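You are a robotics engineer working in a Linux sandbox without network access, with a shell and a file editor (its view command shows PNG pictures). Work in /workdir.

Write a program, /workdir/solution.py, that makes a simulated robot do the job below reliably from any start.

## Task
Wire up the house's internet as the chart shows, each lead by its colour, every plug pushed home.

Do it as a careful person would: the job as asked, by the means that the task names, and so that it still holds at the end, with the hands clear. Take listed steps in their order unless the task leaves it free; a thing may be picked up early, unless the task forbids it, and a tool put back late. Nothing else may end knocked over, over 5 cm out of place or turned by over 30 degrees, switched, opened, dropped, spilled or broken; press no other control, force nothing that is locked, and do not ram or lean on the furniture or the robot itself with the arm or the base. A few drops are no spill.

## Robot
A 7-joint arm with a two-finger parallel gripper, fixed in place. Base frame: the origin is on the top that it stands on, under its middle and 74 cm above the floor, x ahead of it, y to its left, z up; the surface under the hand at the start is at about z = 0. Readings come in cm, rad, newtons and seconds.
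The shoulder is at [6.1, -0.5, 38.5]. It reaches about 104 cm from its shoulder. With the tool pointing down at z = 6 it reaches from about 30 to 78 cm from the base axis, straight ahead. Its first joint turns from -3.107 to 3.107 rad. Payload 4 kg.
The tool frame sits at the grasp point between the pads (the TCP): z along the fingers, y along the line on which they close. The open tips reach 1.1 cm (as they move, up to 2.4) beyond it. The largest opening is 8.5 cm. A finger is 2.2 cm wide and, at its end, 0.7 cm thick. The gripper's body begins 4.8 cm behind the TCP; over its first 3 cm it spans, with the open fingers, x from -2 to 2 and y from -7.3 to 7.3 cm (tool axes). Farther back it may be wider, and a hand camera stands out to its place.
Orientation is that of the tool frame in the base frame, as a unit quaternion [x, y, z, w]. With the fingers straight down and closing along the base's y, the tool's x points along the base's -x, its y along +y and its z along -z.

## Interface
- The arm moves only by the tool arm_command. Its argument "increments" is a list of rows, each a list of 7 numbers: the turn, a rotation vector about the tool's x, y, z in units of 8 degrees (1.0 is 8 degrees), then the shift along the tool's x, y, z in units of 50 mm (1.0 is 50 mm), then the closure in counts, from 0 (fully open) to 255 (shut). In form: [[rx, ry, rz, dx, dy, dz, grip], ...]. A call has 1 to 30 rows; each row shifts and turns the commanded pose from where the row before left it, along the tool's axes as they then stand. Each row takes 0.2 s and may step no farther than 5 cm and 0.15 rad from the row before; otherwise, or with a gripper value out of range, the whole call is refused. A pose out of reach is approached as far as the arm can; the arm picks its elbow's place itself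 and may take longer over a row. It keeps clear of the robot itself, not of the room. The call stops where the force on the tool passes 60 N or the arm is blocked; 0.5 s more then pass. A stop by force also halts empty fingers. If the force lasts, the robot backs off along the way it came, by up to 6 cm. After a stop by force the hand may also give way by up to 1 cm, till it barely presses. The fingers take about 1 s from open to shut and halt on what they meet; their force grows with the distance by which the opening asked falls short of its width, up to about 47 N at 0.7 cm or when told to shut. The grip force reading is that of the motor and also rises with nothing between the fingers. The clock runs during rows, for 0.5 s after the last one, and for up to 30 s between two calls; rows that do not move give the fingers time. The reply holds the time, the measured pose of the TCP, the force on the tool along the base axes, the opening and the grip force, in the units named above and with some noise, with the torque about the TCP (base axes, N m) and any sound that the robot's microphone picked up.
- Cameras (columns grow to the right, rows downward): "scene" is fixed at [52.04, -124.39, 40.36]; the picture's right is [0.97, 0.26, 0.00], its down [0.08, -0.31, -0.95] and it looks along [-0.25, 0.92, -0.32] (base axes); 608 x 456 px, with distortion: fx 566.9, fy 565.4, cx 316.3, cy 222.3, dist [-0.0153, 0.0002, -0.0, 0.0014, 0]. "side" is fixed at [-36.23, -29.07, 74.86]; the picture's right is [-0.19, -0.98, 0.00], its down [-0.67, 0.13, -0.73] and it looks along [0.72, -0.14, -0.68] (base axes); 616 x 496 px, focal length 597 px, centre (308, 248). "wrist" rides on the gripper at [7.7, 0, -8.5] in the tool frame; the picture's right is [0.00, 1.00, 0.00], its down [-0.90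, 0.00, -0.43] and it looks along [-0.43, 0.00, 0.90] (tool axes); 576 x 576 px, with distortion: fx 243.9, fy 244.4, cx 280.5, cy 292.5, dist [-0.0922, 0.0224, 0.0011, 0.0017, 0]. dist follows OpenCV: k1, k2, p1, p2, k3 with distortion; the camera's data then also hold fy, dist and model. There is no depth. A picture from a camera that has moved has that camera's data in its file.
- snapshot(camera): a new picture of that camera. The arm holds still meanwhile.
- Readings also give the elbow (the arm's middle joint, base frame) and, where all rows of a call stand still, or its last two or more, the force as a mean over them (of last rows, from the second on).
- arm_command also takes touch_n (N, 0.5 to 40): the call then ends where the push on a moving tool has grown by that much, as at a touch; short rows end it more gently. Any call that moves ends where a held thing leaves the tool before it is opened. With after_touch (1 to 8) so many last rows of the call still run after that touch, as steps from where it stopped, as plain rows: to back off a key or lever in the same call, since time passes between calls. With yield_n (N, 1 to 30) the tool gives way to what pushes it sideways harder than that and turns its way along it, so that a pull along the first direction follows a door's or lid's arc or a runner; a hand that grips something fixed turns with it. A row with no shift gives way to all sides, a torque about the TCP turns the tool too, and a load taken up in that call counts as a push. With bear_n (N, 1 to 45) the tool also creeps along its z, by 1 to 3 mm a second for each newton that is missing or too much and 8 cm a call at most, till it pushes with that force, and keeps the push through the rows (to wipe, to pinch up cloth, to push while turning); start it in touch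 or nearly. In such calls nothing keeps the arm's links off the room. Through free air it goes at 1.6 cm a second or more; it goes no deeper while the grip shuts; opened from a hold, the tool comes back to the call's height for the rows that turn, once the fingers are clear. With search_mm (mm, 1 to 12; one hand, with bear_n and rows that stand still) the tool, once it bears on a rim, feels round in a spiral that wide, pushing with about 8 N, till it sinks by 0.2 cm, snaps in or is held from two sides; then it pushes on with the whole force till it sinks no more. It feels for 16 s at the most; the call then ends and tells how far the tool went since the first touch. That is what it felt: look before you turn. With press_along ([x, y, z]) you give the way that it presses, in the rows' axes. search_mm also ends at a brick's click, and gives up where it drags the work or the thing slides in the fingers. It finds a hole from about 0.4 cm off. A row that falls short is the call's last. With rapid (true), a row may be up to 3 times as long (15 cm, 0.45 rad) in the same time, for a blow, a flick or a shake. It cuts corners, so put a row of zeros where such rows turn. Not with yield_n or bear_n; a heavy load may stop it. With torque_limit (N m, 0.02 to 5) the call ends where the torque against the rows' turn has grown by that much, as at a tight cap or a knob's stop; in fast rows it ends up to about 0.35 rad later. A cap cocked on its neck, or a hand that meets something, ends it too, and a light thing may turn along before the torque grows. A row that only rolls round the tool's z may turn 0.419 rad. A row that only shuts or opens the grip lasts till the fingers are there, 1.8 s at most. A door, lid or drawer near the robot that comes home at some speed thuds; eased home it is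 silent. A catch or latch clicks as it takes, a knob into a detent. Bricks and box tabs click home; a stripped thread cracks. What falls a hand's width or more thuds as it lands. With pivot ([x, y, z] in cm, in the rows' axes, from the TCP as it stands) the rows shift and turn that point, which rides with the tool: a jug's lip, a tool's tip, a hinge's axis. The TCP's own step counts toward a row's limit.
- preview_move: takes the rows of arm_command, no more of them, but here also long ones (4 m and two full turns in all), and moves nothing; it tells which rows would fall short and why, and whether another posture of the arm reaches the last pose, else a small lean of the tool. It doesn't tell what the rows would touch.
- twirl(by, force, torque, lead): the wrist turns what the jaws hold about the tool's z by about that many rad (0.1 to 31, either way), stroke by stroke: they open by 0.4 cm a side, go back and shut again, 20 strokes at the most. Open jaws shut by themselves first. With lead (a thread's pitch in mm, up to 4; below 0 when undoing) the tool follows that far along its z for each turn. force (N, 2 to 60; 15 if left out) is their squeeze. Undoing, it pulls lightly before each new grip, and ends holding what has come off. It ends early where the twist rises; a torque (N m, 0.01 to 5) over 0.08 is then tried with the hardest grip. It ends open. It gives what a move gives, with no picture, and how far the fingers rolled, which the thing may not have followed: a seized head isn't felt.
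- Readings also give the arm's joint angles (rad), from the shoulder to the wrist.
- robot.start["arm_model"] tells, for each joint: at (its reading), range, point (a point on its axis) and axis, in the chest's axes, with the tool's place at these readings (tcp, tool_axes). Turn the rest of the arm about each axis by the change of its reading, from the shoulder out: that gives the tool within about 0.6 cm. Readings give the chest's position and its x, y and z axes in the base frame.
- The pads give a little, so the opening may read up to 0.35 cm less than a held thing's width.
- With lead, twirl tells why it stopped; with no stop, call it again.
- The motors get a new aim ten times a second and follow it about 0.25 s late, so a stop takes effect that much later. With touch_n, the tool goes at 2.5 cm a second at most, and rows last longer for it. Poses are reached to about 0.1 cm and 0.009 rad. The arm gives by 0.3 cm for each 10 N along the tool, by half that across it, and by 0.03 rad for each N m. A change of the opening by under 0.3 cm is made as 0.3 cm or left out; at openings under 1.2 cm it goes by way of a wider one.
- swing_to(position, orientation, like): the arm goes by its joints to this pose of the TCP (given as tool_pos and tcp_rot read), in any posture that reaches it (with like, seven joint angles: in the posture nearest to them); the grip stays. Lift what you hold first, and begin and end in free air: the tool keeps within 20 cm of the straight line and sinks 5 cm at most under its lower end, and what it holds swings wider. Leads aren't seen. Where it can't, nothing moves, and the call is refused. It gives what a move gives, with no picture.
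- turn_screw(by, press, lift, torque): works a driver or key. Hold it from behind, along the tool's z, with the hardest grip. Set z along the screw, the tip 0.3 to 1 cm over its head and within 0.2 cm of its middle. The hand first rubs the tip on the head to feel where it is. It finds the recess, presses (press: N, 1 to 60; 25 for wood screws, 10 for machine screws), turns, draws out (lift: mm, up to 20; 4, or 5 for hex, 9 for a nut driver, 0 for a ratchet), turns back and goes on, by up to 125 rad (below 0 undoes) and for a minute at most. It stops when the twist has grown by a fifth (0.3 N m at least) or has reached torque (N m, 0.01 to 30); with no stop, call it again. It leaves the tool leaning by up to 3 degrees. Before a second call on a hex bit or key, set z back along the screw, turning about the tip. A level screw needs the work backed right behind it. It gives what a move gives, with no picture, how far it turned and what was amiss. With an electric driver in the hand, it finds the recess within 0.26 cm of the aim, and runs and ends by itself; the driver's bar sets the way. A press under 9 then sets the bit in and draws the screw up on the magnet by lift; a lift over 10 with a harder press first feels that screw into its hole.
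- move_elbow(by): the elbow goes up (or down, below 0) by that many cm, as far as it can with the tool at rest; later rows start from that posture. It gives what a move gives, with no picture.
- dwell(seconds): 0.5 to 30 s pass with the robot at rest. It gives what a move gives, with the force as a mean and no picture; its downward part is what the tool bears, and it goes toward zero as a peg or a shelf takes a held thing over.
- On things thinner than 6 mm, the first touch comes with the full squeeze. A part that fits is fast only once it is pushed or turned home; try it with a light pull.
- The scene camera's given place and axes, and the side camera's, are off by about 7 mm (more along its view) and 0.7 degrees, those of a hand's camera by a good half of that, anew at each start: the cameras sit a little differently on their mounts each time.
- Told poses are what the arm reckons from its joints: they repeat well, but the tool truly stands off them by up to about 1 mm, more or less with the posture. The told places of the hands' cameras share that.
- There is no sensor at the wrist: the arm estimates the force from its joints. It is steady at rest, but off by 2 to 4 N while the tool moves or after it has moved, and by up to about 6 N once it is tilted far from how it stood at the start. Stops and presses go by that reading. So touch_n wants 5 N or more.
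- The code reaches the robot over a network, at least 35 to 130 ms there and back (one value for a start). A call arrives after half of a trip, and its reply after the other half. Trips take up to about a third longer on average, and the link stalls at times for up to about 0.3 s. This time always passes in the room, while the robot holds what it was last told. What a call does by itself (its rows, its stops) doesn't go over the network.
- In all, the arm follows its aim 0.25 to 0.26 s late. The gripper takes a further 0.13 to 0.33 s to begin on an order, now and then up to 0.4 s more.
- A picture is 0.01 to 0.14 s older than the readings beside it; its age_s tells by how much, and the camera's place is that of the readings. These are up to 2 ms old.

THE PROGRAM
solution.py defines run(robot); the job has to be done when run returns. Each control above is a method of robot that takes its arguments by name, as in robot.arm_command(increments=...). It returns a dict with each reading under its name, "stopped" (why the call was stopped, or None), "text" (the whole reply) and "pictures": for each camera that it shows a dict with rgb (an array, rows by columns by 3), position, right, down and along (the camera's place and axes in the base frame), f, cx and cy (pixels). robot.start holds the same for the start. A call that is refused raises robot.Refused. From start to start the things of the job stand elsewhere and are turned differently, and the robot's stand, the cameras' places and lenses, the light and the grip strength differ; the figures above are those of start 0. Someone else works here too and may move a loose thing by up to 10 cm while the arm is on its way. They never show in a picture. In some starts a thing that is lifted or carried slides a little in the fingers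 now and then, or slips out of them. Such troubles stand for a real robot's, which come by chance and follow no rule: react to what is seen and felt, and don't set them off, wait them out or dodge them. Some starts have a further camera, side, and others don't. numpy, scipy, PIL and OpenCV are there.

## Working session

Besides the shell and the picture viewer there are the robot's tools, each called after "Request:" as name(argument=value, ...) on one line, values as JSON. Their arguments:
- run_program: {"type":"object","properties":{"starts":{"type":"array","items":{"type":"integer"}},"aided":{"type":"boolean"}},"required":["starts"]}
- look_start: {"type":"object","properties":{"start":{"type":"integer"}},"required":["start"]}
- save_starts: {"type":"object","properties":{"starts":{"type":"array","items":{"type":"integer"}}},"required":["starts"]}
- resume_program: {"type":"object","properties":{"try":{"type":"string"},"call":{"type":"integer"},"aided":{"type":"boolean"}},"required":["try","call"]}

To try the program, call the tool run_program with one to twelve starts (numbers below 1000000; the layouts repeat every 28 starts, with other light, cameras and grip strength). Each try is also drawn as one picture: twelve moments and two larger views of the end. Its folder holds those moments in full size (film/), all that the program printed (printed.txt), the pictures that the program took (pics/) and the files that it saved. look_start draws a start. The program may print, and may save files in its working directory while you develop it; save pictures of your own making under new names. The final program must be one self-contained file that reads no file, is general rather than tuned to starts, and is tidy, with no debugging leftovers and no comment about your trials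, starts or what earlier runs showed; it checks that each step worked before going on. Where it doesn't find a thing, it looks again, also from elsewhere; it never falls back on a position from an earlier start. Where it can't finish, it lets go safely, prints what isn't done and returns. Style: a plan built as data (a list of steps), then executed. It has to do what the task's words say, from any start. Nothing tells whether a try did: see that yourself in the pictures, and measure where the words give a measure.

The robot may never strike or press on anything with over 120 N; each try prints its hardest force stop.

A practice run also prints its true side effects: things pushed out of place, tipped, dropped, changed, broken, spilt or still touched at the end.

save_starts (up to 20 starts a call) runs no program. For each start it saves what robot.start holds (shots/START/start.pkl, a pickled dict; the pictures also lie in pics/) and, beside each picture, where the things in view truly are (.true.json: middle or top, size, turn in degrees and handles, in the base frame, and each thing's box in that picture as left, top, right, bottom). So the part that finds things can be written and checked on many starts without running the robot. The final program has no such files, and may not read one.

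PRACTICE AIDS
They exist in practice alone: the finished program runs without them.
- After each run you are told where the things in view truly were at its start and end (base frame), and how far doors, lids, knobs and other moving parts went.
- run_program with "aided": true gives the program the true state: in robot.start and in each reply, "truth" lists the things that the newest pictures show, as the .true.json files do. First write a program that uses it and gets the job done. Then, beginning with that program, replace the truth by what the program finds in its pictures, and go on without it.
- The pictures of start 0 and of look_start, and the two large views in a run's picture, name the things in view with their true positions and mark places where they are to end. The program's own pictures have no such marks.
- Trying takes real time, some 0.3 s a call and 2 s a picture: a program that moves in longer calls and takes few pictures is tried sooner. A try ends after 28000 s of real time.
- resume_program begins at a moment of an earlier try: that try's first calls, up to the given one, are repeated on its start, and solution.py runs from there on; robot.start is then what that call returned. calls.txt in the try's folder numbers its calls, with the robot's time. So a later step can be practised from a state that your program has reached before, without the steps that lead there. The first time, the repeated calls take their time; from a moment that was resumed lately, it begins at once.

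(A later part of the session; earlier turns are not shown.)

```bash
cd /workdir && cat src/p9_plan.py && cat src/p7_job.py
```

```text
# ------------------------------------------------------------------ the plan

PREPARATION = [(Electrician.survey,), (Electrician.read_chart,)]
RIGHT_END_FIRST = ("grey", "green")
ANCHORED = ("yellow", "blue")


def build_plan(chart):
    """The steps that wire up a chart, each an action with its arguments.

    The right ends of two leads go in first, which keeps these from being dragged about.  A cable
    that lies under another one snags, so the way is cleared before each lead is laid.  The later
    rounds do only what the inspection has found amiss.
    """
    anchoring = [(action, colour, chart[colour][1]) for colour in ANCHORED
                 for action in (Electrician.uncross, Electrician.make_way, Electrician.connect)]
    wiring = []
    for colour in COLOURS:
        sockets = chart[colour][::-1] if colour in RIGHT_END_FIRST else chart[colour]
        wiring += [(Electrician.make_way, colour, *sockets), (Electrician.connect, colour, *sockets),
                   (Electrician.mend,)]
    return anchoring + 3 * [*wiring, (Electrician.inspect,)]


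def perform(job, action, *arguments):
    """Carry out one step; False if it did not work."""
    try:
        action(job, *arguments)
    except job.setbacks as trouble:
        print(f"{action.__name__}: {trouble}")
        log("STEP FAILED", action.__name__, repr(trouble))  # DEV
        return False
    return True


def run(robot):
    robot = Spy(robot)  # DEV
    job = Electrician(robot)
    try:
        if all(perform(job, *step) for step in PREPARATION):
            for step in build_plan(job.chart):
                perform(job, *step)
    except Exception:  # DEV
        import traceback; log("FATAL", traceback.format_exc())  # DEV
    finally:
        job.finish()
        log("END seated", len(job.seated), "snapped", len(job.snapped), job.inspected, "t", robot.last["t"], "snaps", len(_REC["snaps"])); dump()  # DEV
# ------------------------------------------------------------------ looking round

CLEAR_Z = 15.0                  # of the TCP: above the devices
OVERVIEW_STATIONS = (-24, -11, 2, 15, 28, 40)
CHART_LOOKS = [(along, inward, z) for inward, z in ((-2, 28), (-10, 31), (4, 26)) for along in (5, 11, -2, 18)]
# Directions from a plug to the camera, in the site's axes.
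CLOSE_DIRECTIONS = [(0.45, -0.55, 1.0), (0.0, 0.0, 1.0), (-0.45, -0.55, 1.0)]
CLEAR_SCORE = 0.68              # of a plug that shows plainly


@dataclass
class End:
    """A loose end of a lead."""
    colour: str
    socket: tuple       # where it is to go
    plug: Pose
    mate: np.ndarray    # where the lead's other plug is
    shows: bool         # whether the plug was seen, or only the cable that leads to it
    side: int           # -1 for the lead's left end, 1 for its right


def nearest_end(ends, place):
    return min(ends.values(), key=lambda end: np.linalg.norm(end.plug.place - place))


class Lookout:
    """Takes the hand's camera over the table and finds the loose ends of the leads."""

    def __init__(self, arm, site):
        self.arm, self.site = arm, site
        self.seated = {}        # socket: colour
        self.last_seen = {}     # colour: place along the row
        self.overviews = {}     # station: sight, since anything was last touched
        self.phantoms = []      # places where a plug seemed to be, and was not

    def seated_plugs(self, colour=None):
        return [self.site.seat(socket) for socket, name in self.seated.items() if colour in (None, name)]

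    def empty_sockets(self, colour):
        return [socket for socket in self.site.chart[colour] if socket not in self.seated]

    def route(self, goal, floor=5.0):
        """Poses that lead to a goal, straight if that is clear and else over the top."""
        start = self.arm.pose
        direct = [drawn_in(pose) for pose in between(start, goal, 3.0)]
        if all(self.site.admits(pose, self.arm.width, 0.1, floor) for pose in direct):
            return [drawn_in(pose) for pose in between(start, goal, 12.0)]
        up, over = (pose.at_height(max(pose.place[2], CLEAR_Z)) for pose in (start, goal))
        half_turn = turn(UP, (self.site.turn_of(goal) - self.site.turn_of(start)) / 2)
        middle = Pose((up.place + over.place) / 2, half_turn @ start.frame)
        return [drawn_in(pose) for pose in (up, *between(up, middle, 12.0), *between(middle, over, 12.0), goal)]

    def unwind(self, limit):
        """Go high over the table and take up the plain posture, if the arm has drifted far from it."""
        arm = self.arm
        if arm.winding() > limit:
            log("  unwind", arm.joints)  # DEV
            high = self.site.hand(np.clip(self.site.along(arm.pose.place), -5, 15), -20, 34)
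            arm.move(drawn_in(arm.pose.at_height(max(arm.pose.place[2], CLEAR_Z))),
                     drawn_in(Pose(high.place, arm.pose.frame)), within=4.0)
            arm.unwind(high)

    def sight(self):
        return Sight(self.arm.look(), self.arm.pose, max(self.arm.width, 1.0), self.site)

    def sight_from(self, poses):
        """A picture from the first of these poses that the arm can get to, or None."""
        poses = (pose for pose in poses if within_reach(pose, 0.8) and self.site.admits(pose, 3.0, 0.8, 5.5))
        for pose in islice(poses, 6):
            if self.arm.can_follow(*self.route(pose)):
                self.arm.move(*self.route(pose), within=1.0)
                return self.sight()
        return None

    def overview(self, along, inward=-13.0):
        """Add a picture from high above the station next to this place."""
        station = min(OVERVIEW_STATIONS, key=lambda station: abs(station - along)), inward
        if station not in self.overviews:
            self.arm.grip = grip_for(2.7)
            self.unwind(1.0)
            target = self.site.pose.points([*station, 0])
            sight = self.sight_from(camera_pose(target, self.site.yaw + yaw, 3, roll, 35, 14)
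                                    for roll in (0, -15, 15, -30, -40) for yaw in (0, -25))
            if sight:
                self.overviews[station] = sight

    def read_chart(self):
        """The wiring that the chart shows; it looks from more places till two pictures agree."""
        readings = []
        for along, inward, z in CHART_LOOKS:
            sight = self.sight_from(self.site.hand(along, inward - back, z, yaw, pitch)
                                    for pitch in (54, 45) for back in (0, 8) for yaw in (0, -20, 20))
            wiring = sight and wiring_in(sight.view, self.site)
            if wiring and wiring in readings:
                return wiring
            readings.append(wiring)
        raise Trouble("the chart could not be read")

    def close_sights(self, place, directions=CLOSE_DIRECTIONS):
        """Pictures of a place from near, from several directions."""
        poses = [camera_pose(place, self.site.yaw + yaw, pitch, roll, distance, aside)
                 for distance in (19, 22) for yaw in (0, -30, 30, -60) for pitch in (5, 20, 35)
                 for roll in (0, -12, 12, -25, 25, -40) for aside in (5, 18, 30)]
        cameras = np.array([pose.points(CAMERA) for pose in poses]) - place
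        effort = (np.linalg.norm(cameras, axis=1)
                  + [angle_between(pose.frame, hand_frame(self.site.yaw, 5)) / 8 for pose in poses])
        sights = []
        for direction in unit(np.array(directions)) @ self.site.pose.frame.T:
            cost = effort + np.degrees(np.arccos(np.clip(unit(cameras) @ direction, -1, 1)))
            for sight in sights:
                cost += 200 * (unit(cameras) @ unit(sight.view.place - place) > np.cos(np.radians(20)))
            sights += filter(None, [self.sight_from(poses[i] for i in np.argsort(cost) if cost[i] < 150)])
        return sights

    def plugs_in_view(self, colour, least_score):
        """The loose plugs of a colour that the overviews show, the likeliest first."""
        found = spot_plugs(self.overviews.values(), self.site, colour, self.seated_plugs())
        return [plug for score, plug in found if score > least_score
                and all(np.linalg.norm(plug.place - place) > 2.0 for place in self.phantoms)]

    def far_end(self, colour, plug, least_length):
        """About where a lead's other plug lies, by following the cable from this one; or None."""
        cable = trace_cable(list(self.overviews.values()), colour, plug, CABLE_LENGTH + 2.0)
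        log("  traced", len(cable) / 2, self.site.pose.local(cable[-1]))  # DEV
        if np.linalg.norm(np.diff(cable, axis=0), axis=1).sum() < least_length:
            return None
        near = [other for other in self.plugs_in_view(colour, 0.5) if np.linalg.norm(other.place - cable[-1]) < 2.5]
        return near[0] if near else Pose(cable[-1], level_frame(yaw_of(cable[-1] - cable[-5])))

    def loose_ends(self, colour):
        """A lead's loose ends by their sockets; it looks from more places till it has them all."""
        sockets, anchors = self.empty_sockets(colour), self.seated_plugs(colour)
        stations = sorted(OVERVIEW_STATIONS, key=lambda along: abs(along - self.last_seen.get(colour, 0)))
        for count, station in enumerate([(along, inward) for inward in (-13, -26) for along in stations], 1):
            self.overview(*station)
            if count < 2 or not self.overviews:
                continue
            plugs = self.plugs_in_view(colour, CLEAR_SCORE if count < 6 else 0.55)[:len(sockets)]
            shown = len(plugs)
            if count >= 3 and len(plugs + anchors) == 1:
                plugs += filter(None, [self.far_end(colour, (plugs + anchors)[0], 34.0 if count < 6 else 10.0)])
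            if len(plugs) == len(sockets):
                break
        else:
            raise Trouble("its loose plugs are not to be seen")
        first, second = plugs + anchors
        rightness = (first.local(second.place)[1] - second.local(first.place)[1]
                     + 0.3 * (self.site.along(first.place) - self.site.along(second.place)))
        self.last_seen[colour] = np.mean([self.site.along(plug.place) for plug in plugs])
        log("  ends", count, [np.round(self.site.pose.local(p.place)[:2]).tolist() for p in plugs], "" if shown == len(plugs) else "TRACED")  # DEV
        ends = zip(sockets[::-1] if rightness > 0 else sockets, plugs, (second, first))
        return {socket: End(colour, socket, plug, mate.place, i < shown, 2 * self.site.chart[colour].index(socket) - 1)
                for i, (socket, plug, mate) in enumerate(ends)}

    def examine(self, end):
        """Find a plug's exact pose; gives the least opening that fits over it, and the clutter round it."""
        colour, rough = end.colour, end.plug
        sights = self.close_sights(rough.place)
        nearest = sorted(self.overviews.values(), key=lambda sight: np.linalg.norm(sight.view.place - rough.place))
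        sights += nearest[:3 - len(sights)]
        slack = (2.0, 2.0, 1.0, 25, 15, 30)
        plug, share = fit_plug(sights, colour, rough, slack)
        if share < 0.75:
            others = [rough @ Pose(np.zeros(3), level_frame(180)), rough.shifted(1.5 * UP)]
            plug, share = max([(plug, share), *(fit_plug(sights, colour, guess, slack) for guess in others)],
                              key=lambda fit: fit[1])
        if share < 0.6:
            log("  phantom", share)  # DEV
            if end.shows:
                self.phantoms.append(rough.place)
                raise Trouble("the plug is not where it was seen")
            return None, Clutter(sights, colour, rough, self.seated_plugs())
        plug = sharpen_plug(sights, colour, plug, (0.4, 0.4, 0.4, 12, 6, 4))
        yaw, pitch, roll = Rotation.from_matrix(plug.frame).as_euler("ZYX", degrees=True)
        note("examine", colour=colour, place=plug.place, frame=plug.frame, n=len(sights))  # DEV
        log("  plug", self.site.pose.local(plug.place).round(1), np.round([wrap(yaw - self.site.yaw), pitch, roll]), "q", share, vs_truth(self.arm, colour, plug))  # DEV
        end.plug, end.shows = Pose(plug.place, level_frame(yaw) @ turn([0, 1, 0], pitch)), True
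        if plug.place[2] < PLUG_HEIGHT / 2 + 0.12 and abs(pitch) < 2.5:
            end.plug = Pose(np.r_[plug.place[:2], PLUG_HEIGHT / 2], level_frame(yaw))
        opening = PLUG_WIDTH + 0.35 + PLUG_HEIGHT * np.sin(np.radians(np.clip(abs(roll) - 6, 0, 22)))
        return opening, Clutter(sights, colour, plug, self.seated_plugs())

    def crowding(self, end, cable, spots):
        """For poses of a plug on the table, the share of the room round it that other things take."""
        cell, corner = 0.4, np.array([-50.0, -36.0])
        grid = self.site.pose.points(plane_grid(np.r_[corner, 0], cell * heading(90), cell * heading(0),
                                                range(100), range(275)))
        own = np.r_[end.plug.points([(2, 0, 0), (0, 0, 0), (-1.5, 0, 0)]), cable]
        apart = np.linalg.norm(grid[:, :, None, :2] - own[:, :2], axis=3).min(axis=2) > 2.0
        layers = np.ones((5, *apart.shape))
        for sight in self.overviews.values():
            others = sight.fingers + sum(sight.colour[name] for name in COLOURS if name != end.colour)
            unseen = np.linalg.norm((grid - sight.view.place)[..., :2], axis=2) > 26.0
            for layer, z in zip(layers, (0.3, 1.0, 1.7, 2.4, 3.1)):
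                np.minimum(layer, unseen + sight.at(others, grid + z * UP, 1.0)
                           + apart * sight.at(sight.colour[end.colour], grid + z * UP), out=layer)
        patch = lattice(np.arange(-4, 2.6, cell), np.arange(-2.6, 2.7, cell), [0.0])
        cells = (self.site.pose.local([spot.points(patch) for spot in spots])[..., :2] - corner) / cell
        return ndimage.map_coordinates(layers.max(axis=0), np.moveaxis(cells, -1, 0), order=0, cval=1.0).mean(axis=1)
```

```bash
cd /workdir && cat src/p1_base.py src/p3_arm.py src/p6_grips.py
```

```text
"""Wire modem, router and room panel with five coloured leads, as the chart shows.

Lengths are in cm, angles in degrees unless a name says otherwise, and all places are in
the robot's base frame.  A frame is a 3 x 3 matrix whose columns are its axes.
"""
from contextlib import suppress
from dataclasses import dataclass, replace
from itertools import cycle, islice

import cv2
import numpy as np
from scipy import ndimage
from scipy.optimize import least_squares
from scipy.spatial.transform import Rotation

UP = np.array([0.0, 0.0, 1.0])

# ------------------------------------------------------------------ the equipment

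SOCKET_Z = 3.45
SOCKET_PITCH = 3.3
BOX_DEPTH = 6.7


@dataclass(frozen=True)
class Box:
    """A device.  Places on its front are measured from its middle, to the right."""
    place: float        # of its middle along the row
    width: float
    height: float
    dark: bool
    sockets: dict       # label: place
    title: tuple        # text, place, height above the table


BOXES = {
    "modem": Box(-19.5, 8.8, 8.6, False, {"LAN": -0.05}, ("MODEM", -1.6, 7.5)),
    "router": Box(0.0, 18.7, 7.9, True,
                  {"WAN": -7.0, **{str(i + 1): -2.8 + SOCKET_PITCH * i for i in range(4)}},
                  ("ROUTER", -5.9, 6.8)),
    "rooms": Box(25.5, 20.6, 7.9, False,
                 {str(101 + i): -8.25 + SOCKET_PITCH * i for i in range(6)},
                 ("ROOMS", -6.8, 6.8)),
}

# The leads are laid one over the other in this order.
COLOURS = ("grey", "blue", "red", "green", "yellow")

# A plug's own axes are forward, left and up, from the middle of its length.
NOSE_END, BODY_FRONT, BODY_REAR, BOOT_END = 2.55, 1.28, -1.55, -2.55
PLUG_WIDTH, PLUG_HEIGHT = 1.6, 1.4
BOOT_WIDTH, CABLE_WIDTH, CABLE_LENGTH = 0.93, 0.45, 40.0


class Trouble(Exception):
    """A step did not work out."""


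MISREADINGS = (ValueError, IndexError, cv2.error)       # what a picture that shows too little may raise


# ------------------------------------------------------------------ geometry

def unit(v):
    return v / np.linalg.norm(v, axis=-1, keepdims=True)


def heading(yaw):
    return np.array([np.cos(np.radians(yaw)), np.sin(np.radians(yaw)), 0.0])


def yaw_of(v):
    return float(np.degrees(np.arctan2(v[1], v[0])))


def wrap(angle):
    return (angle + 180.0) % 360.0 - 180.0


def turn(axis, angle):
    return Rotation.from_rotvec(np.radians(angle) * np.asarray(axis, float)).as_matrix()


def angle_between(frame_a, frame_b):
    return float(np.degrees(Rotation.from_matrix(frame_a.T @ frame_b).magnitude()))


def level_frame(yaw):
    """Axes forward, left and up."""
    return turn(UP, yaw)


def hand_frame(yaw, pitch=0.0, roll=0.0):
    """Fingers down, camera at the rear; pitch leans the hand back, roll to the right."""
    return (level_frame(yaw) @ turn([1, 0, 0], roll) @ turn([0, 1, 0], -pitch)
            @ np.diag([-1.0, 1.0, -1.0]))


class View:
    """A picture together with its camera."""

    def __init__(self, picture):
        self.rgb = np.asarray(picture["rgb"], np.uint8)
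        self.told_place = np.array(picture["position"], float)
        axes = np.array([picture["right"], picture["down"], picture["along"]], float).T
        self.told_axes = Rotation.from_matrix(axes).as_matrix()
        self.focal = np.array([picture["f"], picture.get("fy", picture["f"])], float)
        self.centre = np.array([picture["cx"], picture["cy"]], float)
        self.dist = np.array(picture.get("dist", np.zeros(5)), float)
        self.remount(np.zeros(6))

    def remount(self, error):
        """Correct the camera by a shift and a rotation vector in its own axes."""
        self.place = self.told_place + self.told_axes @ error[:3]
        self.axes = self.told_axes @ Rotation.from_rotvec(error[3:]).as_matrix()
        return self

    def project(self, points):
        local = (np.asarray(points, float) - self.place) @ self.axes
        depth = np.maximum(local[..., 2], 1e-3)
        x, y = np.clip(local[..., 0] / depth, -3, 3), np.clip(local[..., 1] / depth, -3, 3)
        k1, k2, p1, p2, k3 = self.dist
        r = x * x + y * y
        gain = 1 + r * (k1 + r * (k2 + r * k3))
        bent = np.stack([x * gain + 2 * p1 * x * y + p2 * (r + 2 * x * x),
                         y * gain + 2 * p2 * x * y + p1 * (r + 2 * y * y)], -1)
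        return bent * self.focal + self.centre

    def sample(self, image, points, outside=0.0):
        """What an image of this view holds at a grid of points."""
        pixels = self.project(points).astype(np.float32)
        return cv2.remap(image, pixels[..., 0], pixels[..., 1], cv2.INTER_LINEAR,
                         borderMode=cv2.BORDER_CONSTANT, borderValue=(outside,) * 3)


def plane_grid(origin, across, down, columns, rows):
    """Points origin + column * across + row * down, by rows and columns."""
    return origin + np.asarray(columns)[None, :, None] * across + np.asarray(rows)[:, None, None] * down


def lattice(*axes):
    return np.stack(np.meshgrid(*axes), axis=-1).reshape(-1, len(axes))


def peak(score):
    """The highest value of a map and its column and row, to a fraction of a cell."""
    _, best, _, (x, y) = cv2.minMaxLoc(score)

    def refined(line, i):
        if not 0 < i < len(line) - 1:
            return float(i)
        bend = line[i - 1] - 2 * line[i] + line[i + 1]
        return i + (0.5 * (line[i - 1] - line[i + 1]) / bend if bend < 0 else 0.0)

    return best, refined(score[y], x), refined(score[:, x], y)


# ------------------------------------------------------------------ the arm

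SHOULDER = np.array([6.0, 0.0, 38.5])
HAND_LENGTH = 30.95             # from the wrist to the TCP
WRIST_REACH = (25.5, 73.0)      # from the shoulder
WRIST_TWIST = 160.0
CAMERA = np.array([7.7, 0.0, -8.5])
CAMERA_TILT = 25.5
TIP = 2.4                       # how far the nearly shut fingers reach beyond the TCP
OPEN, SHUT = 0, 255


def grip_for(opening):
    return int(np.interp(opening, [0.0, 0.88, 1.52, 2.15, 3.0, 3.52, 5.25, 8.5],
                         [255, 230, 210, 190, 165, 150, 100, 0]))


@dataclass(frozen=True)
class Pose:
    place: np.ndarray
    frame: np.ndarray

    def __matmul__(self, inner):
        return Pose(self.place + self.frame @ inner.place, self.frame @ inner.frame)

    def inverse(self):
        return Pose(-self.frame.T @ self.place, self.frame.T)

    def shifted(self, by):
        return Pose(self.place + by, self.frame)

    def at_height(self, z):
        return self.shifted((z - self.place[2]) * UP)

    def points(self, local):
        return self.place + np.asarray(local, float) @ self.frame.T

    def local(self, points):
        return (np.asarray(points, float) - self.place) @ self.frame


def wrist_of(hand):
    return hand.place - HAND_LENGTH * hand.frame[:, 2]


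def within_reach(hand, margin=0.0):
    return WRIST_REACH[0] + margin <= np.linalg.norm(wrist_of(hand) - SHOULDER) <= WRIST_REACH[1] - margin


def drawn_in(hand):
    """The nearest pose at the same height that the arm reaches."""
    arm = wrist_of(hand) - SHOULDER
    least, most = np.sqrt(np.maximum(np.square(WRIST_REACH) - arm[2] ** 2, 0))
    spread = np.hypot(*arm[:2])
    return hand.shifted(arm * [1, 1, 0] * (np.clip(spread, least + 0.01, most - 0.01) / spread - 1))


def between(start, goal, spacing=6.0):
    """Poses along the straight way to a goal, the goal included."""
    swing = Rotation.from_matrix(start.frame.T @ goal.frame).as_rotvec()
    count = int(max(np.linalg.norm(goal.place - start.place), 25 * np.linalg.norm(swing)) / spacing) + 1
    return [Pose(start.place + (goal.place - start.place) * share,
                 start.frame @ Rotation.from_rotvec(swing * share).as_matrix())
            for share in np.arange(1, count + 1) / count]


def plain_posture(hand):
    """Joint angles with the elbow on top and the hand high, turned and aimed like this pose."""
    azimuth = yaw_of(hand.place - SHOULDER)
    wrist = wrap(yaw_of(-hand.frame[:, 0]) - azimuth - 180)
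    return np.array([np.radians(azimuth), 0.4, 0.0, 1.4, 0.0, 1.3, np.radians(wrist)])


def hand_outline(opening):
    """Points on the outside of the gripper and its camera, in the tool frame."""
    half = opening / 2
    levels = [(1.1, half + 0.7, 0.0), (1.1, half + 1.2, 0.8), (1.1, half + 1.4, 3.0),
              (1.35, half + 2.6, 4.3), (1.95, half + 2.6, 5.2), (1.35, half + 4.2, 6.5),
              (1.95, half + 2.0, 7.5), (1.2, 6.9, 9.0), (3.75, 3.75, 10.0)]
    points = [(sx * x, sy * y, TIP - up) for x, y, up in levels for sx in (-1, 1) for sy in (-1, 1)]
    points += [(x, y, z) for x, z in ((9.8, -8.0), (-6.0, -7.5)) for y in (-2.5, 2.5)]
    return np.array(points)


class Arm:
    """Straight moves of the hand, and its camera."""

    def __init__(self, robot):
        self.robot = robot
        self.grip = OPEN
        self.mount = np.zeros(6)
        self.heard_snap = self.heard_pop = False        # a plug going home, and one coming out
        self.read(robot.start)
        self.aim = self.pose

    def read(self, reply):
        self.pose = Pose(np.array(reply["tool_pos"], float),
                         Rotation.from_quat(reply["tcp_rot"]).as_matrix())
        self.force = np.array(reply["force"], float)
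        self.width = reply["width"]
        self.joints = np.array(reply["joint angles"], float)
        self.stopped = reply["stopped"]
        self.heard_snap |= "snap" in reply["text"]
        self.heard_pop |= "pop" in reply["text"]
        if self.stopped or "out of reach" in reply["text"]:
            self.aim = self.pose

    def rows(self, start, goals, step):
        """Rows along straight lines through the goals, slowing down before the last."""
        rows = []
        for goal in goals:
            shift = goal.place - start.place
            swing = Rotation.from_matrix(start.frame.T @ goal.frame).as_rotvec()
            count = max(np.linalg.norm(shift) / step, np.linalg.norm(swing) / min(0.14, 0.05 * step))
            shares = [1.0] * max(1, int(np.ceil(count)))
            if goal is goals[-1] and count > 1 and step > 1:
                shares += [0.5, 0.15]
            done = 0.0
            for share in np.array(shares) / sum(shares):
                frame = start.frame @ Rotation.from_rotvec(swing * done).as_matrix()
                row = [*np.degrees(swing * share) / 8, *frame.T @ shift * share / 5]
                rows.append([float(value) for value in row] + [self.grip])
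                done += share
            start = goal
        return rows

    def steer(self, *goals, step=4.0, **options):
        """Lead the commanded pose through the goals; False if the arm was stopped."""
        rows = self.rows(self.aim, goals, step)
        self.aim = goals[-1]
        for first in range(0, len(rows), 30):
            self.read(self.robot.arm_command(increments=rows[first:first + 30], **options))
            if self.stopped:
                return False
        return True

    def is_at(self, goal, within):
        return (np.linalg.norm(self.pose.place - goal.place) < within
                and angle_between(self.pose.frame, goal.frame) < 4 * within + 0.2)

    def move(self, *goals, step=4.0, within=0.5, **options):
        """Go through free air, and close in on the last goal."""
        for _ in range(4):
            self.aim = self.pose
            if not self.steer(*goals, step=step, **options):
                raise Trouble("the plug slipped out of the fingers" if "held thing left" in self.stopped
                              else "the arm met resistance on its way")
            if self.is_at(goals[-1], within):
                return
            goals, step = goals[-1:], min(step, 2.0)
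        if not self.is_at(goals[-1], within + 0.35):
            raise Trouble("the arm does not reach the place")

    def can_follow(self, *goals):
        every = len(goals) // 30 + 1
        rows = self.rows(self.pose, goals[::-every][::-1], 400.0)
        return "would fall short" not in self.robot.preview_move(increments=rows[:30])

    def pose_at(self, joints):
        model = self.robot.start["arm_model"]
        pose = Pose(np.array(model["tcp"], float), np.array(model["tool_axes"], float).T)
        for point, axis, change in list(zip(np.array(model["point"]), model["axis"], joints - model["at"]))[::-1]:
            spin = turn(axis, np.degrees(change))
            pose = Pose(point + spin @ (pose.place - point), spin @ pose.frame)
        return pose.shifted(self.robot.start["chest position"])

    def swing(self, goal, like=None):
        """Go to a pose by the joints."""
        like = plain_posture(goal) if like is None else like
        self.read(self.robot.swing_to(position=goal.place.tolist(), like=like.tolist(),
                                      orientation=Rotation.from_matrix(goal.frame).as_quat().tolist()))
        self.aim = self.pose

    def winding(self):
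        """How far the upper arm and the forearm are rolled from the plain posture, in rad."""
        return max(1.6 * abs(self.joints[2]), abs(self.joints[4]))

    def unwind(self, hand):
        """Take up the plain posture near a pose, in short swings."""
        start, change = self.joints, plain_posture(hand) - self.joints
        count = int(np.abs(change).max() / 0.8) + 1
        for joints in start + np.outer(np.arange(1, count + 1) / count, change):
            self.swing(self.pose_at(joints), joints)

    def set_jaws(self, grip):
        self.grip = grip
        self.read(self.robot.arm_command(increments=[[0, 0, 0, 0, 0, 0, grip]]))

    def look(self):
        picture = self.robot.snapshot(camera="wrist")["pictures"]["wrist"]
        return View(picture).remount(self.mount)


def camera_pose(target, yaw, pitch, roll, distance, aside=0.0):
    """The hand's pose that has a target in its picture, so many degrees above the middle."""
    frame = hand_frame(yaw, pitch, roll)
    tilt = np.radians(CAMERA_TILT - aside)
    return Pose(target - frame @ (CAMERA + distance * np.array([-np.sin(tilt), 0, np.cos(tilt)])), frame)


# ------------------------------------------------------------------ choosing a grip

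@dataclass(frozen=True, eq=False)
class Grip:
    """A way to hold a lead: the hand's pose in its plug's axes, and the jaws' widths."""
    part: str
    hand: Pose
    width: float
    opening: float
    cost: float
    inserts: bool = False


def make_grip(part, width, opening, forward, tip_z, pitch=0.0, roll=0.0, yaw=0.0, cost=0.0, inserts=False):
    """A grip with the fingertips so far forward and, with the plug lying flat, so high."""
    frame = hand_frame(yaw, pitch, roll)
    droop = 1.1 * abs(frame[2, 0]) + (opening / 2 + 0.7) * abs(frame[2, 1])
    rise = max(tip_z, droop + (0.12 if roll == 0 else -0.04)) - PLUG_HEIGHT / 2
    tips = np.array([forward, -rise * np.tan(np.radians(roll)) * np.cos(np.radians(yaw)), rise])
    return Grip(part, Pose(tips - TIP * frame[:, 2], frame), width, opening, cost, inserts)


def plug_grips():
    grips = []
    for opening, tight in ((2.7, 0.0), (2.1, 0.1)):
        for pitch in (10, 20, 30, 38):
            for tip_z, high in ((0.4, 0.0), (0.58 + 1.1 * np.sin(np.radians(min(pitch, 20))), 0.05)):
                grips.append(make_grip("body", PLUG_WIDTH, opening, -0.45 + pitch / 150, tip_z, pitch,
                                       cost=tight + high + ((pitch - 10) / 40) ** 2, inserts=True))
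    for roll in (0, 8, -8, 14, -14, 18, -18, -21, -23, -25):
        grips.append(make_grip("boot", BOOT_WIDTH, 1.9 if abs(roll) < 10 else 1.45, -2.75, 0.4, roll=roll,
                               cost=1.0 + (roll / 35) ** 2, inserts=True))
    for yaw in (0, 180):
        for pitch in (0, 25, -20):
            lean = abs(pitch) / 100
            grips += [make_grip("body", PLUG_WIDTH, 2.4, forward, 0.7, pitch, yaw=yaw, cost=lean)
                      for forward in (-1.8, -0.3, 1.4)]
            grips.append(make_grip("nose", 1.17, 1.8, 2.5, 0.55, pitch, yaw=yaw, cost=0.3 + lean))
            grips.append(make_grip("boot", BOOT_WIDTH, 1.6, -2.8, 0.3, pitch, yaw=yaw, cost=0.2 + lean))
        grips += [make_grip("boot", BOOT_WIDTH, 1.45, -2.75, 0.4, roll=roll, yaw=yaw, cost=0.5)
                  for roll in (-25, -15, 15, 25)]
    return grips


GRIPS = plug_grips()


def cable_grips(plug, cable):
    """Grips on the cable behind a plug."""
    grips = []
    for i in range(4, len(cable) - 2, 2):
        tips = np.r_[cable[i, :2], max(cable[i, 2] - 0.8, 0.08)]
        for yaw in yaw_of(cable[i - 2] - cable[i + 2]) + np.array([0, 180]):
            hand = Pose(tips + TIP * UP, hand_frame(yaw))
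            grips.append(Grip("cable", plug.inverse() @ hand, CABLE_WIDTH, 1.8, 0.5 + 0.02 * i))
    return grips


class Clutter:
    """What pictures from several sides show of other cables and plugs round one plug."""

    def __init__(self, sights, colour, plug, seated):
        self.cable = trace_cable(sights, colour, plug)
        self.seated = seated
        self.layers = []
        for sight in sights:
            nose, body, boot = (ndimage.binary_dilation(hull_mask(sight.view, plug.points(shape)), iterations=2)
                                for shape in (NOSE_SHAPE, BODY_SHAPE, BOOT_SHAPE))
            hides_below = np.zeros(nose.shape, np.float32)
            for point, pixel in zip(self.cable, sight.view.project(self.cable).round().astype(int).tolist()):
                cv2.circle(hides_below, pixel, 8, point[2] + 0.2, -1)
            hides_below[nose | body | boot] = plug.place[2] + 0.5
            foreign = {"grey": ~nose, colour: hides_below == 0}
            shown = np.dstack([sight.colour[name] * foreign.get(name, 1) for name in COLOURS])
            hides_below[shown.sum(axis=2) + nose * sight.colour["grey"] + sight.fingers + sight.pale > 0.55] = np.inf
            self.layers.append((sight.view, np.pad(shown, ((1, 1), (1, 1), (0, 0))),
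                                np.pad(hides_below, 1, constant_values=np.inf)))

    def fill(self, points):
        """How surely each point lies in something: no picture sees past it, and two agree on its colour."""
        closed, votes = True, 0.0
        for view, shown, hides_below in self.layers:
            columns, rows = np.clip(view.project(points).round().astype(int) + 1, 0,
                                    np.array(hides_below.shape[::-1]) - 1).T
            closed = closed & (points[:, 2] < hides_below[rows, columns])
            votes = votes + shown[rows, columns]
        fill = closed * np.clip(votes.max(axis=1) - 0.8, 0, 1)
        for plug in self.seated:
            fill[np.all(np.abs(plug.local(points)) < [2.6, 0.9, 0.8], axis=1)] = 3.0
        return fill

    def against(self, hand, grip):
        """About how many cables are in the way of the open fingers."""
        across = np.arange(0.1, grip.opening / 2 + 0.9, 0.2)
        local = lattice(np.linspace(-1.1, 1.1, 6), np.r_[-across, across], TIP - np.arange(0.3, 5.0, 0.25))
        weights = np.where(local[:, 2] < TIP - 1.3, 0.5, np.abs(local[:, 1]) > grip.width / 2)
        return float(weights @ self.fill(hand.points(local))) / 25

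    def over(self, plug):
        """About how many cables lie or hang over a plug."""
        column = lattice(np.arange(-2.6, 2.8, 0.25), np.linspace(-1.0, 1.0, 7), np.arange(0.45, 4.5, 0.25))
        level = Pose(plug.place, level_frame(yaw_of(plug.frame[:, 0])))
        return float(self.fill(level.points(column)).sum()) / 100
```

```bash
cd /workdir && cat src/p4_site.py && cat lg.sh sumy.py sub.py final.sh build.sh && ls runs | tail -30
```

```text
# ------------------------------------------------------------------ surveying the site

TRAVEL_Z = 40.0
# Close looks at the sockets: place along the row, then the hand's yaw, pitch and roll.
SURVEY_LOOKS = [(-18, 0, 35, 0), (-15, 25, 30, -10), (-9, -20, 35, 12), (-2, 25, 35, 0),
                (2, -25, 22, -12), (11, 10, 30, 15), (19, -10, 35, -15), (25, 15, 30, -15),
                (25, -30, 30, 0), (29, -15, 25, -22)]


class Site:
    """The row of devices.  Its own axes are along the row, inward and up, from the router's foot."""

    def __init__(self, fronts):
        self.fronts = fronts
        router = fronts["router"]
        self.yaw = router.yaw
        self.pose = Pose(router.foot, level_frame(self.yaw - 90))
        self.wood = None        # the table's tint and brightness
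        self.chart = {}         # colour: the lead's left and right socket

    def device_shapes(self):
        return [self.pose.points([(box.place + side * (box.width / 2 + 0.2), inward, z) for side in (-1, 0, 1)
                                  for inward in (-0.2, BOX_DEPTH) for z in (0, box.height + 0.1)])
                for box in BOXES.values()]

    def hand(self, along, inward, z, yaw=0.0, pitch=0.0):
        return Pose(self.pose.points([along, inward, z]), hand_frame(self.yaw + yaw, pitch))

    def seat(self, socket):
        """The pose of a plug that is home in this socket."""
        front = self.fronts[socket[0]]
        return Pose(front.socket(socket[1]) - BODY_FRONT * front.inward, level_frame(front.yaw))

    def along(self, place):
        return self.pose.local(place)[..., 0]

    def inward(self, place):
        return self.pose.local(place)[..., 1]

    def cable_way(self, sockets):
        """Where a cable lies that runs straight out from one socket or in a loop between two."""
        ends = [self.along(self.seat(socket).place) for socket in sockets]
        if len(ends) == 1:
            return np.float32([(ends[0] - 0.1, 0), (ends[0], -15), (ends[0] + 0.1, 0)])
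        span, angles = np.ptp(ends), np.linspace(0, np.pi, 30)
        loop = np.c_[np.mean(ends) - span / 2 * np.cos(angles),
                     -3.0 - (23.3 - 0.37 * span) * np.abs(np.sin(angles)) ** (0.75 + span / 28)]
        return np.float32([(min(ends), 0), *loop, (max(ends), 0)])

    def intrusion(self, way, plug):
        """How far a plug would have to move to be outside a cable's way, with room for the fingers."""
        spine = self.pose.local(plug.points([(NOSE_END, 0, 0), (0, 0, 0), (BOOT_END, 0, 0)]))[:, :2]
        return max(cv2.pointPolygonTest(way, point, True) + room
                   for point, room in zip(spine.tolist(), (1.0, 2.8, 1.8)))

    def clearance(self, points):
        """How far points stay from the devices and from the chart that leans back behind them."""
        along, inward, z = np.moveaxis(self.pose.local(points), -1, 0)
        gaps = [BOX_DEPTH + 0.2 * z - inward]
        for box in BOXES.values():
            gaps.append(np.max([np.abs(along - box.place) - box.width / 2, -inward, z - box.height], axis=0))
        return np.min(gaps, axis=0)

    def turn_of(self, hand):
        """How far the hand is turned to the left from facing the devices."""
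        return wrap(yaw_of(-hand.frame[:, 0]) - self.yaw - 40) + 40

    def admits(self, hand, opening, margin=0.15, floor=-0.08):
        """Whether the arm reaches this pose with the hand clear of the equipment and above a floor."""
        wrist = wrist_of(hand)
        twist = wrap(self.yaw - yaw_of(wrist - SHOULDER) - 90) + self.turn_of(hand) - 90
        if not (within_reach(hand) and self.pose.local(wrist)[1] < 4.0
                and abs(twist) < WRIST_TWIST and -110 < self.turn_of(hand) < 145):
            return False
        outline = hand.points(hand_outline(opening))
        return self.clearance(outline).min() > margin and outline[:, 2].min() > floor


def rough_rows(arm):
    """Sightings of the row, first by the fixed cameras, then from above by the hand's."""
    for camera in ("side", "scene"):
        if camera in arm.robot.start["pictures"]:
            yield find_row(View(arm.robot.start["pictures"][camera]))
    for radius in (45, 35, 55):
        for azimuth in (-65, -20, 25, -100, 70):
            arm.swing(Pose(SHOULDER * [1, 1, 0] + radius * heading(azimuth) + TRAVEL_Z * UP,
                           hand_frame(azimuth + 100, 10)))
            yield find_row(arm.look())


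def locate_row(arm, guess):
    """The devices' fronts near a guess, seen by the hand's camera from a safe distance; or None."""
    site = Site(row_at(*guess))
    arm.swing(site.hand(0, -18, TRAVEL_Z))
    for along, z in ((0, 24), (5, 27), (-4, 25)):
        arm.move(site.hand(along, -17, z, pitch=25), within=2.0)
        found = place_row(arm.look(), guess)
        if found:
            return row_at(*found)
    return None


def measure_row(arm, fronts):
    """The fronts' exact places, and how the hand's camera sits on its mount; None unless all sockets show."""
    site, views, mount = Site(fronts), [], arm.mount
    for distance in (20, 22, 18):
        for along, yaw, pitch, roll in SURVEY_LOOKS:
            hand = camera_pose(site.pose.points([along, 0, SOCKET_Z]), site.yaw + yaw, pitch, roll, distance)
            if site.admits(hand, 8.5, margin=1.0) and within_reach(hand, 1.0):
                arm.move(hand.shifted(-3 * fronts["router"].inward), hand)
                views.append(arm.look())
        for reach in (1.3, 0.4, 0.25):
            fronts, mount, seen = adjust(views, fronts, mount, reach)
        if len(seen) >= 20 and all((name, label) in seen for name, box in BOXES.items() for label in box.sockets):
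            return fronts, mount
    return None


def survey(arm):
    """Find the devices and measure their sockets."""
    arm.move(arm.pose.at_height(TRAVEL_Z))
    for guess in filter(None, rough_rows(arm)):
        fronts = locate_row(arm, guess)
        measured = fronts and measure_row(arm, fronts)
        if measured:
            fronts, arm.mount = measured
            return Site(fronts)
        arm.move(drawn_in(arm.pose.at_height(TRAVEL_Z)), within=3.0)
    raise Trouble("the modem, router and room panel were not found")

# usage: lg.sh run [from-regex] [n lines]
grep -v -e elbow -e ' -> ' -e 'move\] out' -e 'heard: snap$' -e 'inspect.* 0\.[01].* ok' -e 'inspect.* -0\..* ok' runs/$1/log.txt | python -c "
import sys,re
t=sys.stdin.read()
t=re.sub(r'\n  ends (\d+) (.*)',lambda m:' ov'+m.group(1)+' '+re.sub(r'[\[\] ]|\.0\b','',m.group(2)),t)
t=re.sub(r'\n  for (\w+)',r' ->\1',t); t=re.sub(r'\n  (plug|cover|grip|took|spot|tug|held|felt|push|probe|phantom|moved|traced|secure|unwind)',r' | \1',t)
t=re.sub(r'(?<=\d)\.0\b','',t).replace(', ',',').replace('out of reach,approached as far as the arm can','OOR').replace('(1 is at the shoulder)','').replace(' way 0 ',' ').replace('the ','').replace(' arm_]',']').replace('arm was stopped on its way: stopped in row','STOP').replace(': force on tool changed by as much as was','')
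t=re.sub(r' q 0\.9\d* ok','',t); t=re.sub(r'\n    \[\d+\] stopped in row \d+: touch','',t)
L=t.split('\n'); a=next((i for i,l in enumerate(L) if re.search(sys.argv[1],l)),0)
print('\n'.join(l[:300] for l in L[a:a+int(sys.argv[2])]))" "${2:-.}" "${3:-200}"
# usage: sumy.py NNN  -> one line per start
import sys,glob,re,collections
for d in sorted(glob.glob('runs/%s_*'%sys.argv[1]),key=lambda d:int(d.split('start')[1])):
    try: L=open(d+'/log.txt').read().split('\n')
    except Exception as e: print(d,e); continue
    att=collections.Counter(l.split()[0] for l in L if re.match(r'(grey|blue|red|green|yellow) t',l))
    tr=collections.Counter(re.sub(r'[\[:].*','',l[10:]).strip()[4:34] for l in L if 'TROUBLE' in l)
    end=[l for l in L if l.startswith(('END','FATAL'))]
    print(d[5:], ' '.join(e[:60] for e in end), ' '.join('%s%d'%(k[:4],v) for k,v in att.items()), dict(tr))
def sub(f,a,b):
    f=f if '/' in f else __import__('glob').glob('src/%s*.py'%f)[0]
    s=open(f).read(); assert s.count(a)==1,(f,a,s.count(a)); open(f,'w').write(s.replace(a,b))
def cut(f,a,b,new):
    f=f if '/' in f else __import__('glob').glob('src/%s*.py'%f)[0]
    s=open(f).read(); i=s.index(a); j=s.index(b,i) if b else len(s); open(f,'w').write(s[:i]+new+s[j:])
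#!/bin/bash
# final build: the parts without the development lines
cat src/p[0-9]*.py | grep -v '# DEV$' > solution.py && python names.py solution.py && python -m pyflakes solution.py 2>/dev/null
grep -n -w -e log -e note -e trace -e dump -e Spy -e _REC -e vs_truth -e truth -e open solution.py | grep -v -e 'np\.log' -e 'log(red'
awk 'length>120{print FILENAME": "FNR": "$0}' solution.py
#!/bin/bash
# development build: parts + harness + body
cat src/p[0-9]*.py dev_head.py ${1:-body.py} > solution.py && python -c "import ast;ast.parse(open('solution.py').read())"
028_start41
028_start43
028_start48
028_start49
028_start51
028_start53
029_start504
029_start505
029_start507
029_start509
029_start511
029_start513
029_start516
029_start518
029_start519
029_start521
029_start523
029_start526
030_start560
030_start561
030_start563
030_start564
030_start565
030_start568
030_start569
030_start570
030_start574
030_start576
030_start579
030_start587
```

```bash
cd /workdir && ./lg.sh 030_start563 . 200 | cut -c1-330; python sumy.py 030; cat tops.py | head -50
```

```text
  chart 0.68 grey-4/106 blue-1/102 gree-2/104 red-3/101 yell-LAN/WAN
  chart 0.64 grey-4/106 blue-1/102 gree-2/104 red-3/101 yell-LAN/WAN ov2 -6,-18,-4,-28
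yellow t 46 snap 15 call 40 ASIDE ov2 -6,-18,-4,-28 ->LAN | plug [-5.8,-17.7,0.8] [-57,2,4] | grip 0 body SHIFT cost 1.6   | spot [-16.3,-19.5] -25 c 0.98 ov2 -16,-20,-3,-28
yellow t 83 snap 21 call 69  ov2 -16,-20,-3,-28 ->WAN | plug [-3.3,-27.8,0.8] [-62,-2,5] | grip 1 body in cost 0.1   | push 0.01 14  | push 0.04 11  | probe 0 0.28 ov2 15,-5,23,-8
blue t 155 snap 28 call 125  ov2 15,-5,23,-8 ->102 | plug [22.8,-7.6,0.6] [-24,0,1] q 0.9 TRUE d=[-0.03,-0.08,0.17] yaw+1 tilt90 | grip 0 body in cost 0  
    [141] stopped in row 14: held thing left tool
  TROUBLE plug slipped out of fingers [20.5,-5.3,9]
blue t 182 snap 32 call 147  ov2 16,-4,20,-4 ->102 | plug [19.8,-4.5,0.8] [-2,2,-2] | grip 1 body in cost 0.3  
blue t 232 snap 43 call 195 ASIDE ov2 15,-4 ->1 | plug [15.4,-4.1,0.7] [-14,1,-2] | grip 0 body SHIFT cost 1.6   | spot [4.9,-13.5] -25 c 0.91
red t 274 snap 51 call 229 ASIDE ov2 40,-6,32,-5 ->3 | plug [31.8,-4.6,0.6] [-10,-0,1] q 0.91 TRUE d=[0.02,0.04,0.16] yaw+0 tilt90 | grip 41 boot SHIFT cost 2.1   | spot [22.8,-22.5] -25 c 2.03
grey t 321 snap 59 call 265  ov2 10,-11,2,-8 ->106 | plug [9.9,-10.9,0.7] [-21,0,3] q 0.85 ok | grip 23 boot in cost 1.36   | push 0.14 13  | push 0.13 11  | push -0.12 13  | push 0.04 10  | push -0.2 12  | push -0.2 12  | push -0.21 12 
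  TROUBLE plug does not go in [32.9,-6,5.4] | spot [25.5,-10.5] 0 c 2.26
grey t 438 snap 64 call 351  ov2 27,-10,6,-5 ->106 | plug [26.7,-9.8,0.6] [-19,2,-1] q 0.91 TRUE d=[-0.02,-0.04,0.18] yaw+1 tilt90 | grip 24 boot in cost 1.68  
    [381] stopped in row 3: held thing left tool | push 0.7 4  | secure -0.06 TRUE d=[-0.63,0.21,-0.2] yaw-9 tilt95 | took 0
  TROUBLE fingers closed on nothing [33,-3.9,5.4]
grey t 503 snap 74 call 403  ov2 7,-5 ->4 | plug [6.8,-5.5,0.7] [49,1,-3] | grip 8 body in cost 0.1  
blue t 558 snap 85 call 452  ov2 10,-2 ->1 | plug [9.8,-2.5,0.7] [2,1,1] q 0.88 ok | grip 16 boot in cost 1.11  
red t 615 snap 93 call 497  ov2 29,-21,20,-28 ->3 | plug [19.8,-27.4,1.2] [34,-11,-13] q 0.85 TRUE d=[-0.04,-0.08,0.16] yaw-7 tilt102 | grip 38 body SHIFT cost 1.8   | spot [18.3,-21] 25 c 0.65
red t 649 snap 98 call 522  ov2 29,-20,19,-21 ->3 | plug [18.3,-20.9,0.8] [20,3,-3] | grip 18 boot in cost 1.05   | took 0.83 | spot [13.8,-21] 25 c 0.48
red t 684 snap 104 call 552  ov2 29,-20,14,-21 ->3 | plug [13.8,-21,0.8] [24,3,-2] | grip 0 body in cost 0.25  
red t 738 snap 111 call 594  ov2 27,-17 ->101 | plug [26.8,-17.3,0.7] [-74,0,6] | grip 2 body in cost 0.06  
green t 797 snap 122 call 645  ov2 -25,-8,-18,-6 ->104 | plug [-17.9,-5.6,0.7] [19,-0,-2] | grip 20 boot in cost 1.16  
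green t 860 snap 128 call 681  ov2 -8,-11 ->2 | plug [-8,-10.9,0.9] [77,7,-2] | cover 0.57 | grip 28 body SHIFT cost 1.78 slide [-1.9  0.5]  | spot [9.6,-10.5] 25 c 1.5
green t 906 snap 134 call 710 
    [715] heard: thud ov2 9,-11 ->2 | plug [8.6,-10.7,0.8] [40,6,-1] | grip 0 body in cost 0.25  
yellow t 962 snap 144 call 758  ov2 -15,-9 ->LAN | plug [-15.1,-8.8,0.8] [13,-0,-3] q 0.89 ok | grip 0 body in cost 0  
  inspect grey 106 None TRUE d=[-3.06,7.56,-2.7] yaw-53 tilt90 | secure None TRUE d=[-3.06,7.56,-2.7] yaw-53 tilt90
grey t 1056 snap 165 call 844  ov2 26,-4 ->106 | plug [26.1,-4.3,0.7] [-53,0,4] q 0.89 ok | cover 9.16 | grip 55 body SHIFT cost 2.09 slide [-2.5 -2.5]  | spot [26.6,-12] -50 c 2.5
grey t 1095 snap 169 call 868  ov2 27,-10 ->106 | plug [26.7,-10.4,1.2] [-71,14,19] q 0.9 TRUE d=[0.03,0.05,0.01] yaw-4 tilt77 | grip 32 body SHIFT cost 3.46 way 0.34   | took 1.69 | spot [26.7,-12] -50 c 2.35
grey t 1134 snap 175 call 897  ov2 27,-10 ->106 | plug [26.6,-10.5,1.2] [-68,12,15] | grip 32 body SHIFT cost 4.21 way 0.34   | took 1.69 | spot [26.6,-12] -50 c 2.36
grey t 1170 snap 181 call 926  ov2 27,-10 ->106 | plug [26.7,-10.4,1.2] [-66,12,16] | grip 32 body SHIFT cost 5.28 way 0.42   | took 1.72 | spot [26.6,-12] -50 c 2.35
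grey t 1206 snap 187 call 954  ov2 27,-10 ->106 | plug [26.7,-10.4,1.1] [-65,12,15] q 0.9 TRUE d=[0.02,0.03,0.05] yaw-4 tilt79 | grip 32 body SHIFT cost 5.55 way 0.3   | took 1.69 | spot [26.7,-12] -50 c 2.32
grey t 1243 snap 193 call 984  ov2 27,-10 ->106 | plug [26.8,-10.4,1.1] [-65,12,16] | grip 4 body SHIFT cost 6.22 way 0.78   | took 1.69 | spot [26.8,-12] -50 c 2.33
grey t 1278 snap 199 call 1012  ov2 27,-10 ->106 | plug [26.8,-10.4,1.2] [-66,11,16] | grip 5 body SHIFT cost 5.56 way 0.54   | took 1.72 | spot [26.8,-12] -50 c 2.32
grey t 1316 snap 205 call 1041  ov2 27,-10 ->106 | plug [26.8,-10.2,1.1] [-65,11,15] | grip 59 boot SHIFT cost 6.08 way 1.02   | took 0.36 | tug [-8,-12] to [18,-21] c 0.94
grey t 1400 snap 225 call 1112  | traced 12.5 [3.1,-11.4,4.87] | traced 12.5 [3.1,-11.4,4.87] | traced 21 [-1.76,-4.46,3.49] | traced 12 [3.54,-11.65,4.76] ov6 4,-12TRACED ->106 | phantom 0.32 | cover 0.23
  TROUBLE plug lies out of hand's reach [-0.5,-11.4,13.2]
grey t 1427 snap 230 call 1132  | traced 21 [-1.77,-4.29,3.44] | traced 21 [-1.71,-4.42,3.45] | traced 21 [-1.85,-4.27,3.62] | traced 21 [-1.79,-4.34,3.62] ov6 -2,-4TRACED ->106 | phantom 0.35 | cover 4.27 | grip [-6.9,-6.7] cable SHIFT cost 2.7   | took 0.31 | tug [10,-10] to [10,-11] c 2.42
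  TROUBLE arm met resistance on its way [8.1,-6.8,4.5]
grey t 1478 snap 239 call 1173  | traced 22 [-1.54,-4.22,3.13] | traced 22.5 [-1.72,-3.99,3.39] | traced 22 [-1.52,-4.31,3.31] | traced 22 [-1.59,-4.28,3.45] ov6 -2,-4TRACED ->106 | phantom 0.34 | cover 5.3 | grip [-8.7,-5.9] cable SHIFT cost 2.95   | took 0.31 | tug [12,-8] to [11,-10] c 3.49
  TROUBLE arm met resistance on its way [9,-7.4,4.2]
grey t 1526 snap 248 call 1212  | traced 37 [-14.27,0.73,3.06] ov3 -14,1TRACED ->106 | plug [-13.5,1.1,2.4] [139,-5,-36] q 0.72 TRUE d=[-0.51,0.69,-0.75] yaw-34 tilt76 | cover 0.33
  TROUBLE plug lies out of hand's reach [-20.1,2.3,15.6]
grey t 1553 snap 254 call 1236  | traced 1 [7.42,-4.32,3.45] | traced 3 [8.28,-6.08,3.02] | traced 36.5 [-14.2,-0.11,3.69] ov5 -14,-0TRACED ->106 | plug [-13.3,1.1,1.9] [137,-10,-4] q 0.72 TRUE d=[-0.35,0.04,-0.48] yaw-32 tilt76 | cover 0.23
  TROUBLE plug lies out of hand's reach [-20.1,1.5,16.3]
grey t 1587 snap 262 call 1266  | unwind [-2.29,0.83,-0.82,2.34,-0.32,0.4,-0.32] | traced 3 [8.17,-6.13,3.16] | traced 3.5 [8.47,-6.53,2.92] | traced 36.5 [-14.46,-0.64,4.83] ov5 -14,-1TRACED ->106 | plug [-13.3,1.3,1.7] [139,3,-35] q 0.71 TRUE d=[-0.17,0.33,-0.16] yaw-33 tilt76 | cover 0.16
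  TROUBLE plug lies out of hand's reach [-20.3,0.9,17.3]
grey t 1628 snap 270 call 1298  | unwind [-2.39,0.9,-0.96,2.31,-0.03,0.43,-0.62] | traced 1.5 [7.46,-4.81,3.55] | traced 36 [-14.07,0.05,4.02] ov4 -14,0TRACED ->106 | plug [-13.4,1.2,1.4] [141,-14,-36] q 0.72 TRUE d=[-0.3,0.16,0.14] yaw-36 tilt76 | cover 0.16
  TROUBLE plug lies out of hand's reach [-19.8,1.5,16.5]
grey t 1668 snap 277 call 1328  | unwind [-2.35,0.92,-0.93,2.31,-0.05,0.4,-0.58] | traced 1.5 [7.46,-4.81,3.45] | traced 2.5 [8.02,-5.66,3.11] | traced 36.5 [-14.28,-0.33,4.32] ov5 -14,-0TRACED ->106 | plug [-13.2,1.1,1.9] [136,-9,1] q 0.71 TRUE d=[-0.35,-0.08,-0.48] yaw-31 tilt76 | cover 0.27
  TROUBLE plug lies out of hand's reach [-20.1,1.2,16.8] | unwind [-2.38,0.92,-0.97,2.32,0.02,0.4,-0.66]
END seated 9 snapped 9 True t 1751 snaps 296

030_start560 END seated 10 snapped 10 True t 863.1 snaps 146 gree4 yell2 blue3 red5 grey2 {}
030_start561 END seated 10 snapped 10 True t 841.3 snaps 149 yell2 blue3 red4 grey2 gree6 {'arm met resistance on its way': 2, 'fingers closed on nothing': 2}
030_start563 END seated 9 snapped 9 True t 1751.0 snaps 296 yell3 blue4 red5 grey19 gree3 {'plug slipped out of the finger': 1, 'plug does not go in': 1, 'fingers closed on nothing': 1, "plug lies out of the hand's re": 6, 'arm met resistance on its way': 2}
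030_start564 END seated 10 snapped 10 True t 817.4 snaps 135 yell3 blue3 red3 grey2 gree3 {}
030_start565 END seated 10 snapped 10 True t 997.2 snaps 149 yell3 blue3 red5 grey3 gree2 {'fingers closed on nothing': 1, 'plug does not go in': 1}
030_start568 END seated 10 snapped 10 True t 825.3 snaps 141 yell3 blue3 red5 grey2 gree2 {}
030_start569 END seated 10 snapped 10 True t 969.7 snaps 151 yell3 gree5 blue3 red3 grey3 {}
030_start570 END seated 10 snapped 10 True t 919.3 snaps 158 yell2 blue3 red5 grey5 gree3 {'plug slipped out of the finger': 1}
030_start574 END seated 10 snapped 10 True t 1014.4 snaps 158 yell5 blue3 red4 grey3 gree3 {'plug does not go in': 1}
030_start576 END seated 10 snapped 10 True t 803.4 snaps 138 yell2 blue2 red4 grey2 gree5 {}
030_start579 END seated 10 snapped 10 True t 977.4 snaps 158 yell2 red7 blue3 grey2 gree4 {'fingers closed on more than th': 1, 'plug does not go in': 1}
030_start587 END seated 10 snapped 10 True t 908.3 snaps 152 gree5 yell2 red4 blue3 grey4 {'fingers met something on their': 1}
# usage: tops.py "[(run,[snap idx of first overview,...])]" : stitched top views at the start of attempts
from ds import *
import re
def top(r,idx,z=0.6,cell=0.2):
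    al,inw=np.arange(-36,52,cell),np.arange(7,-33,-cell)
    g=r.site.pose.points(plane_grid(z*UP,heading(0),heading(90),al,inw)); best=np.full(g.shape[:2],1e9); out=np.zeros(g.shape,np.uint8)
    for i in idx:
        v=r.view(i); d=np.linalg.norm(g-v.place,axis=2); ok=v.sample(np.ones(v.rgb.shape[:2],np.float32),g)>.99
        m=ok&(d<best); out[m]=v.sample(v.rgb,g)[m]; best[m]=d[m]
    out=np.clip(out*(200/np.percentile(out,85)),0,255).astype(np.uint8)
    return np.ascontiguousarray(out[:,:,::-1])
def attempts(r):
    t=open(r.d+'/log.txt').read()
    return [(m.group(1),int(m.group(2))) for m in re.finditer(r'^(\w+) t \d+ snap (\d+)',t,re.M)]
if __name__=='__main__':
    ims=[]
    for d,ks in eval(sys.argv[1]):
        r=Run(d); A=attempts(r)+[('end',len(r.snaps)-1)]
        for k in ks:
            c,i=A[k]; idx=[i]
            if c!='end':
                hi=lambda j: j<len(r.snaps) and r.snaps[j]['pic']['position'][2]>27.5
                while hi(i): i+=1
                idx=[]
                while i>0 and hi(i-1): i-=1; idx.append(i)
            ims.append(label(top(r,[j for j in idx if j<len(r.snaps)],cell=float(sys.argv[3]) if len(sys.argv)>3 else .2),'%s #%d %s'%(d[9:],k,c)))
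    cv2.imwrite('tmp/a.png',mont(ims,int(sys.argv[2]) if len(sys.argv)>2 else 3))
```

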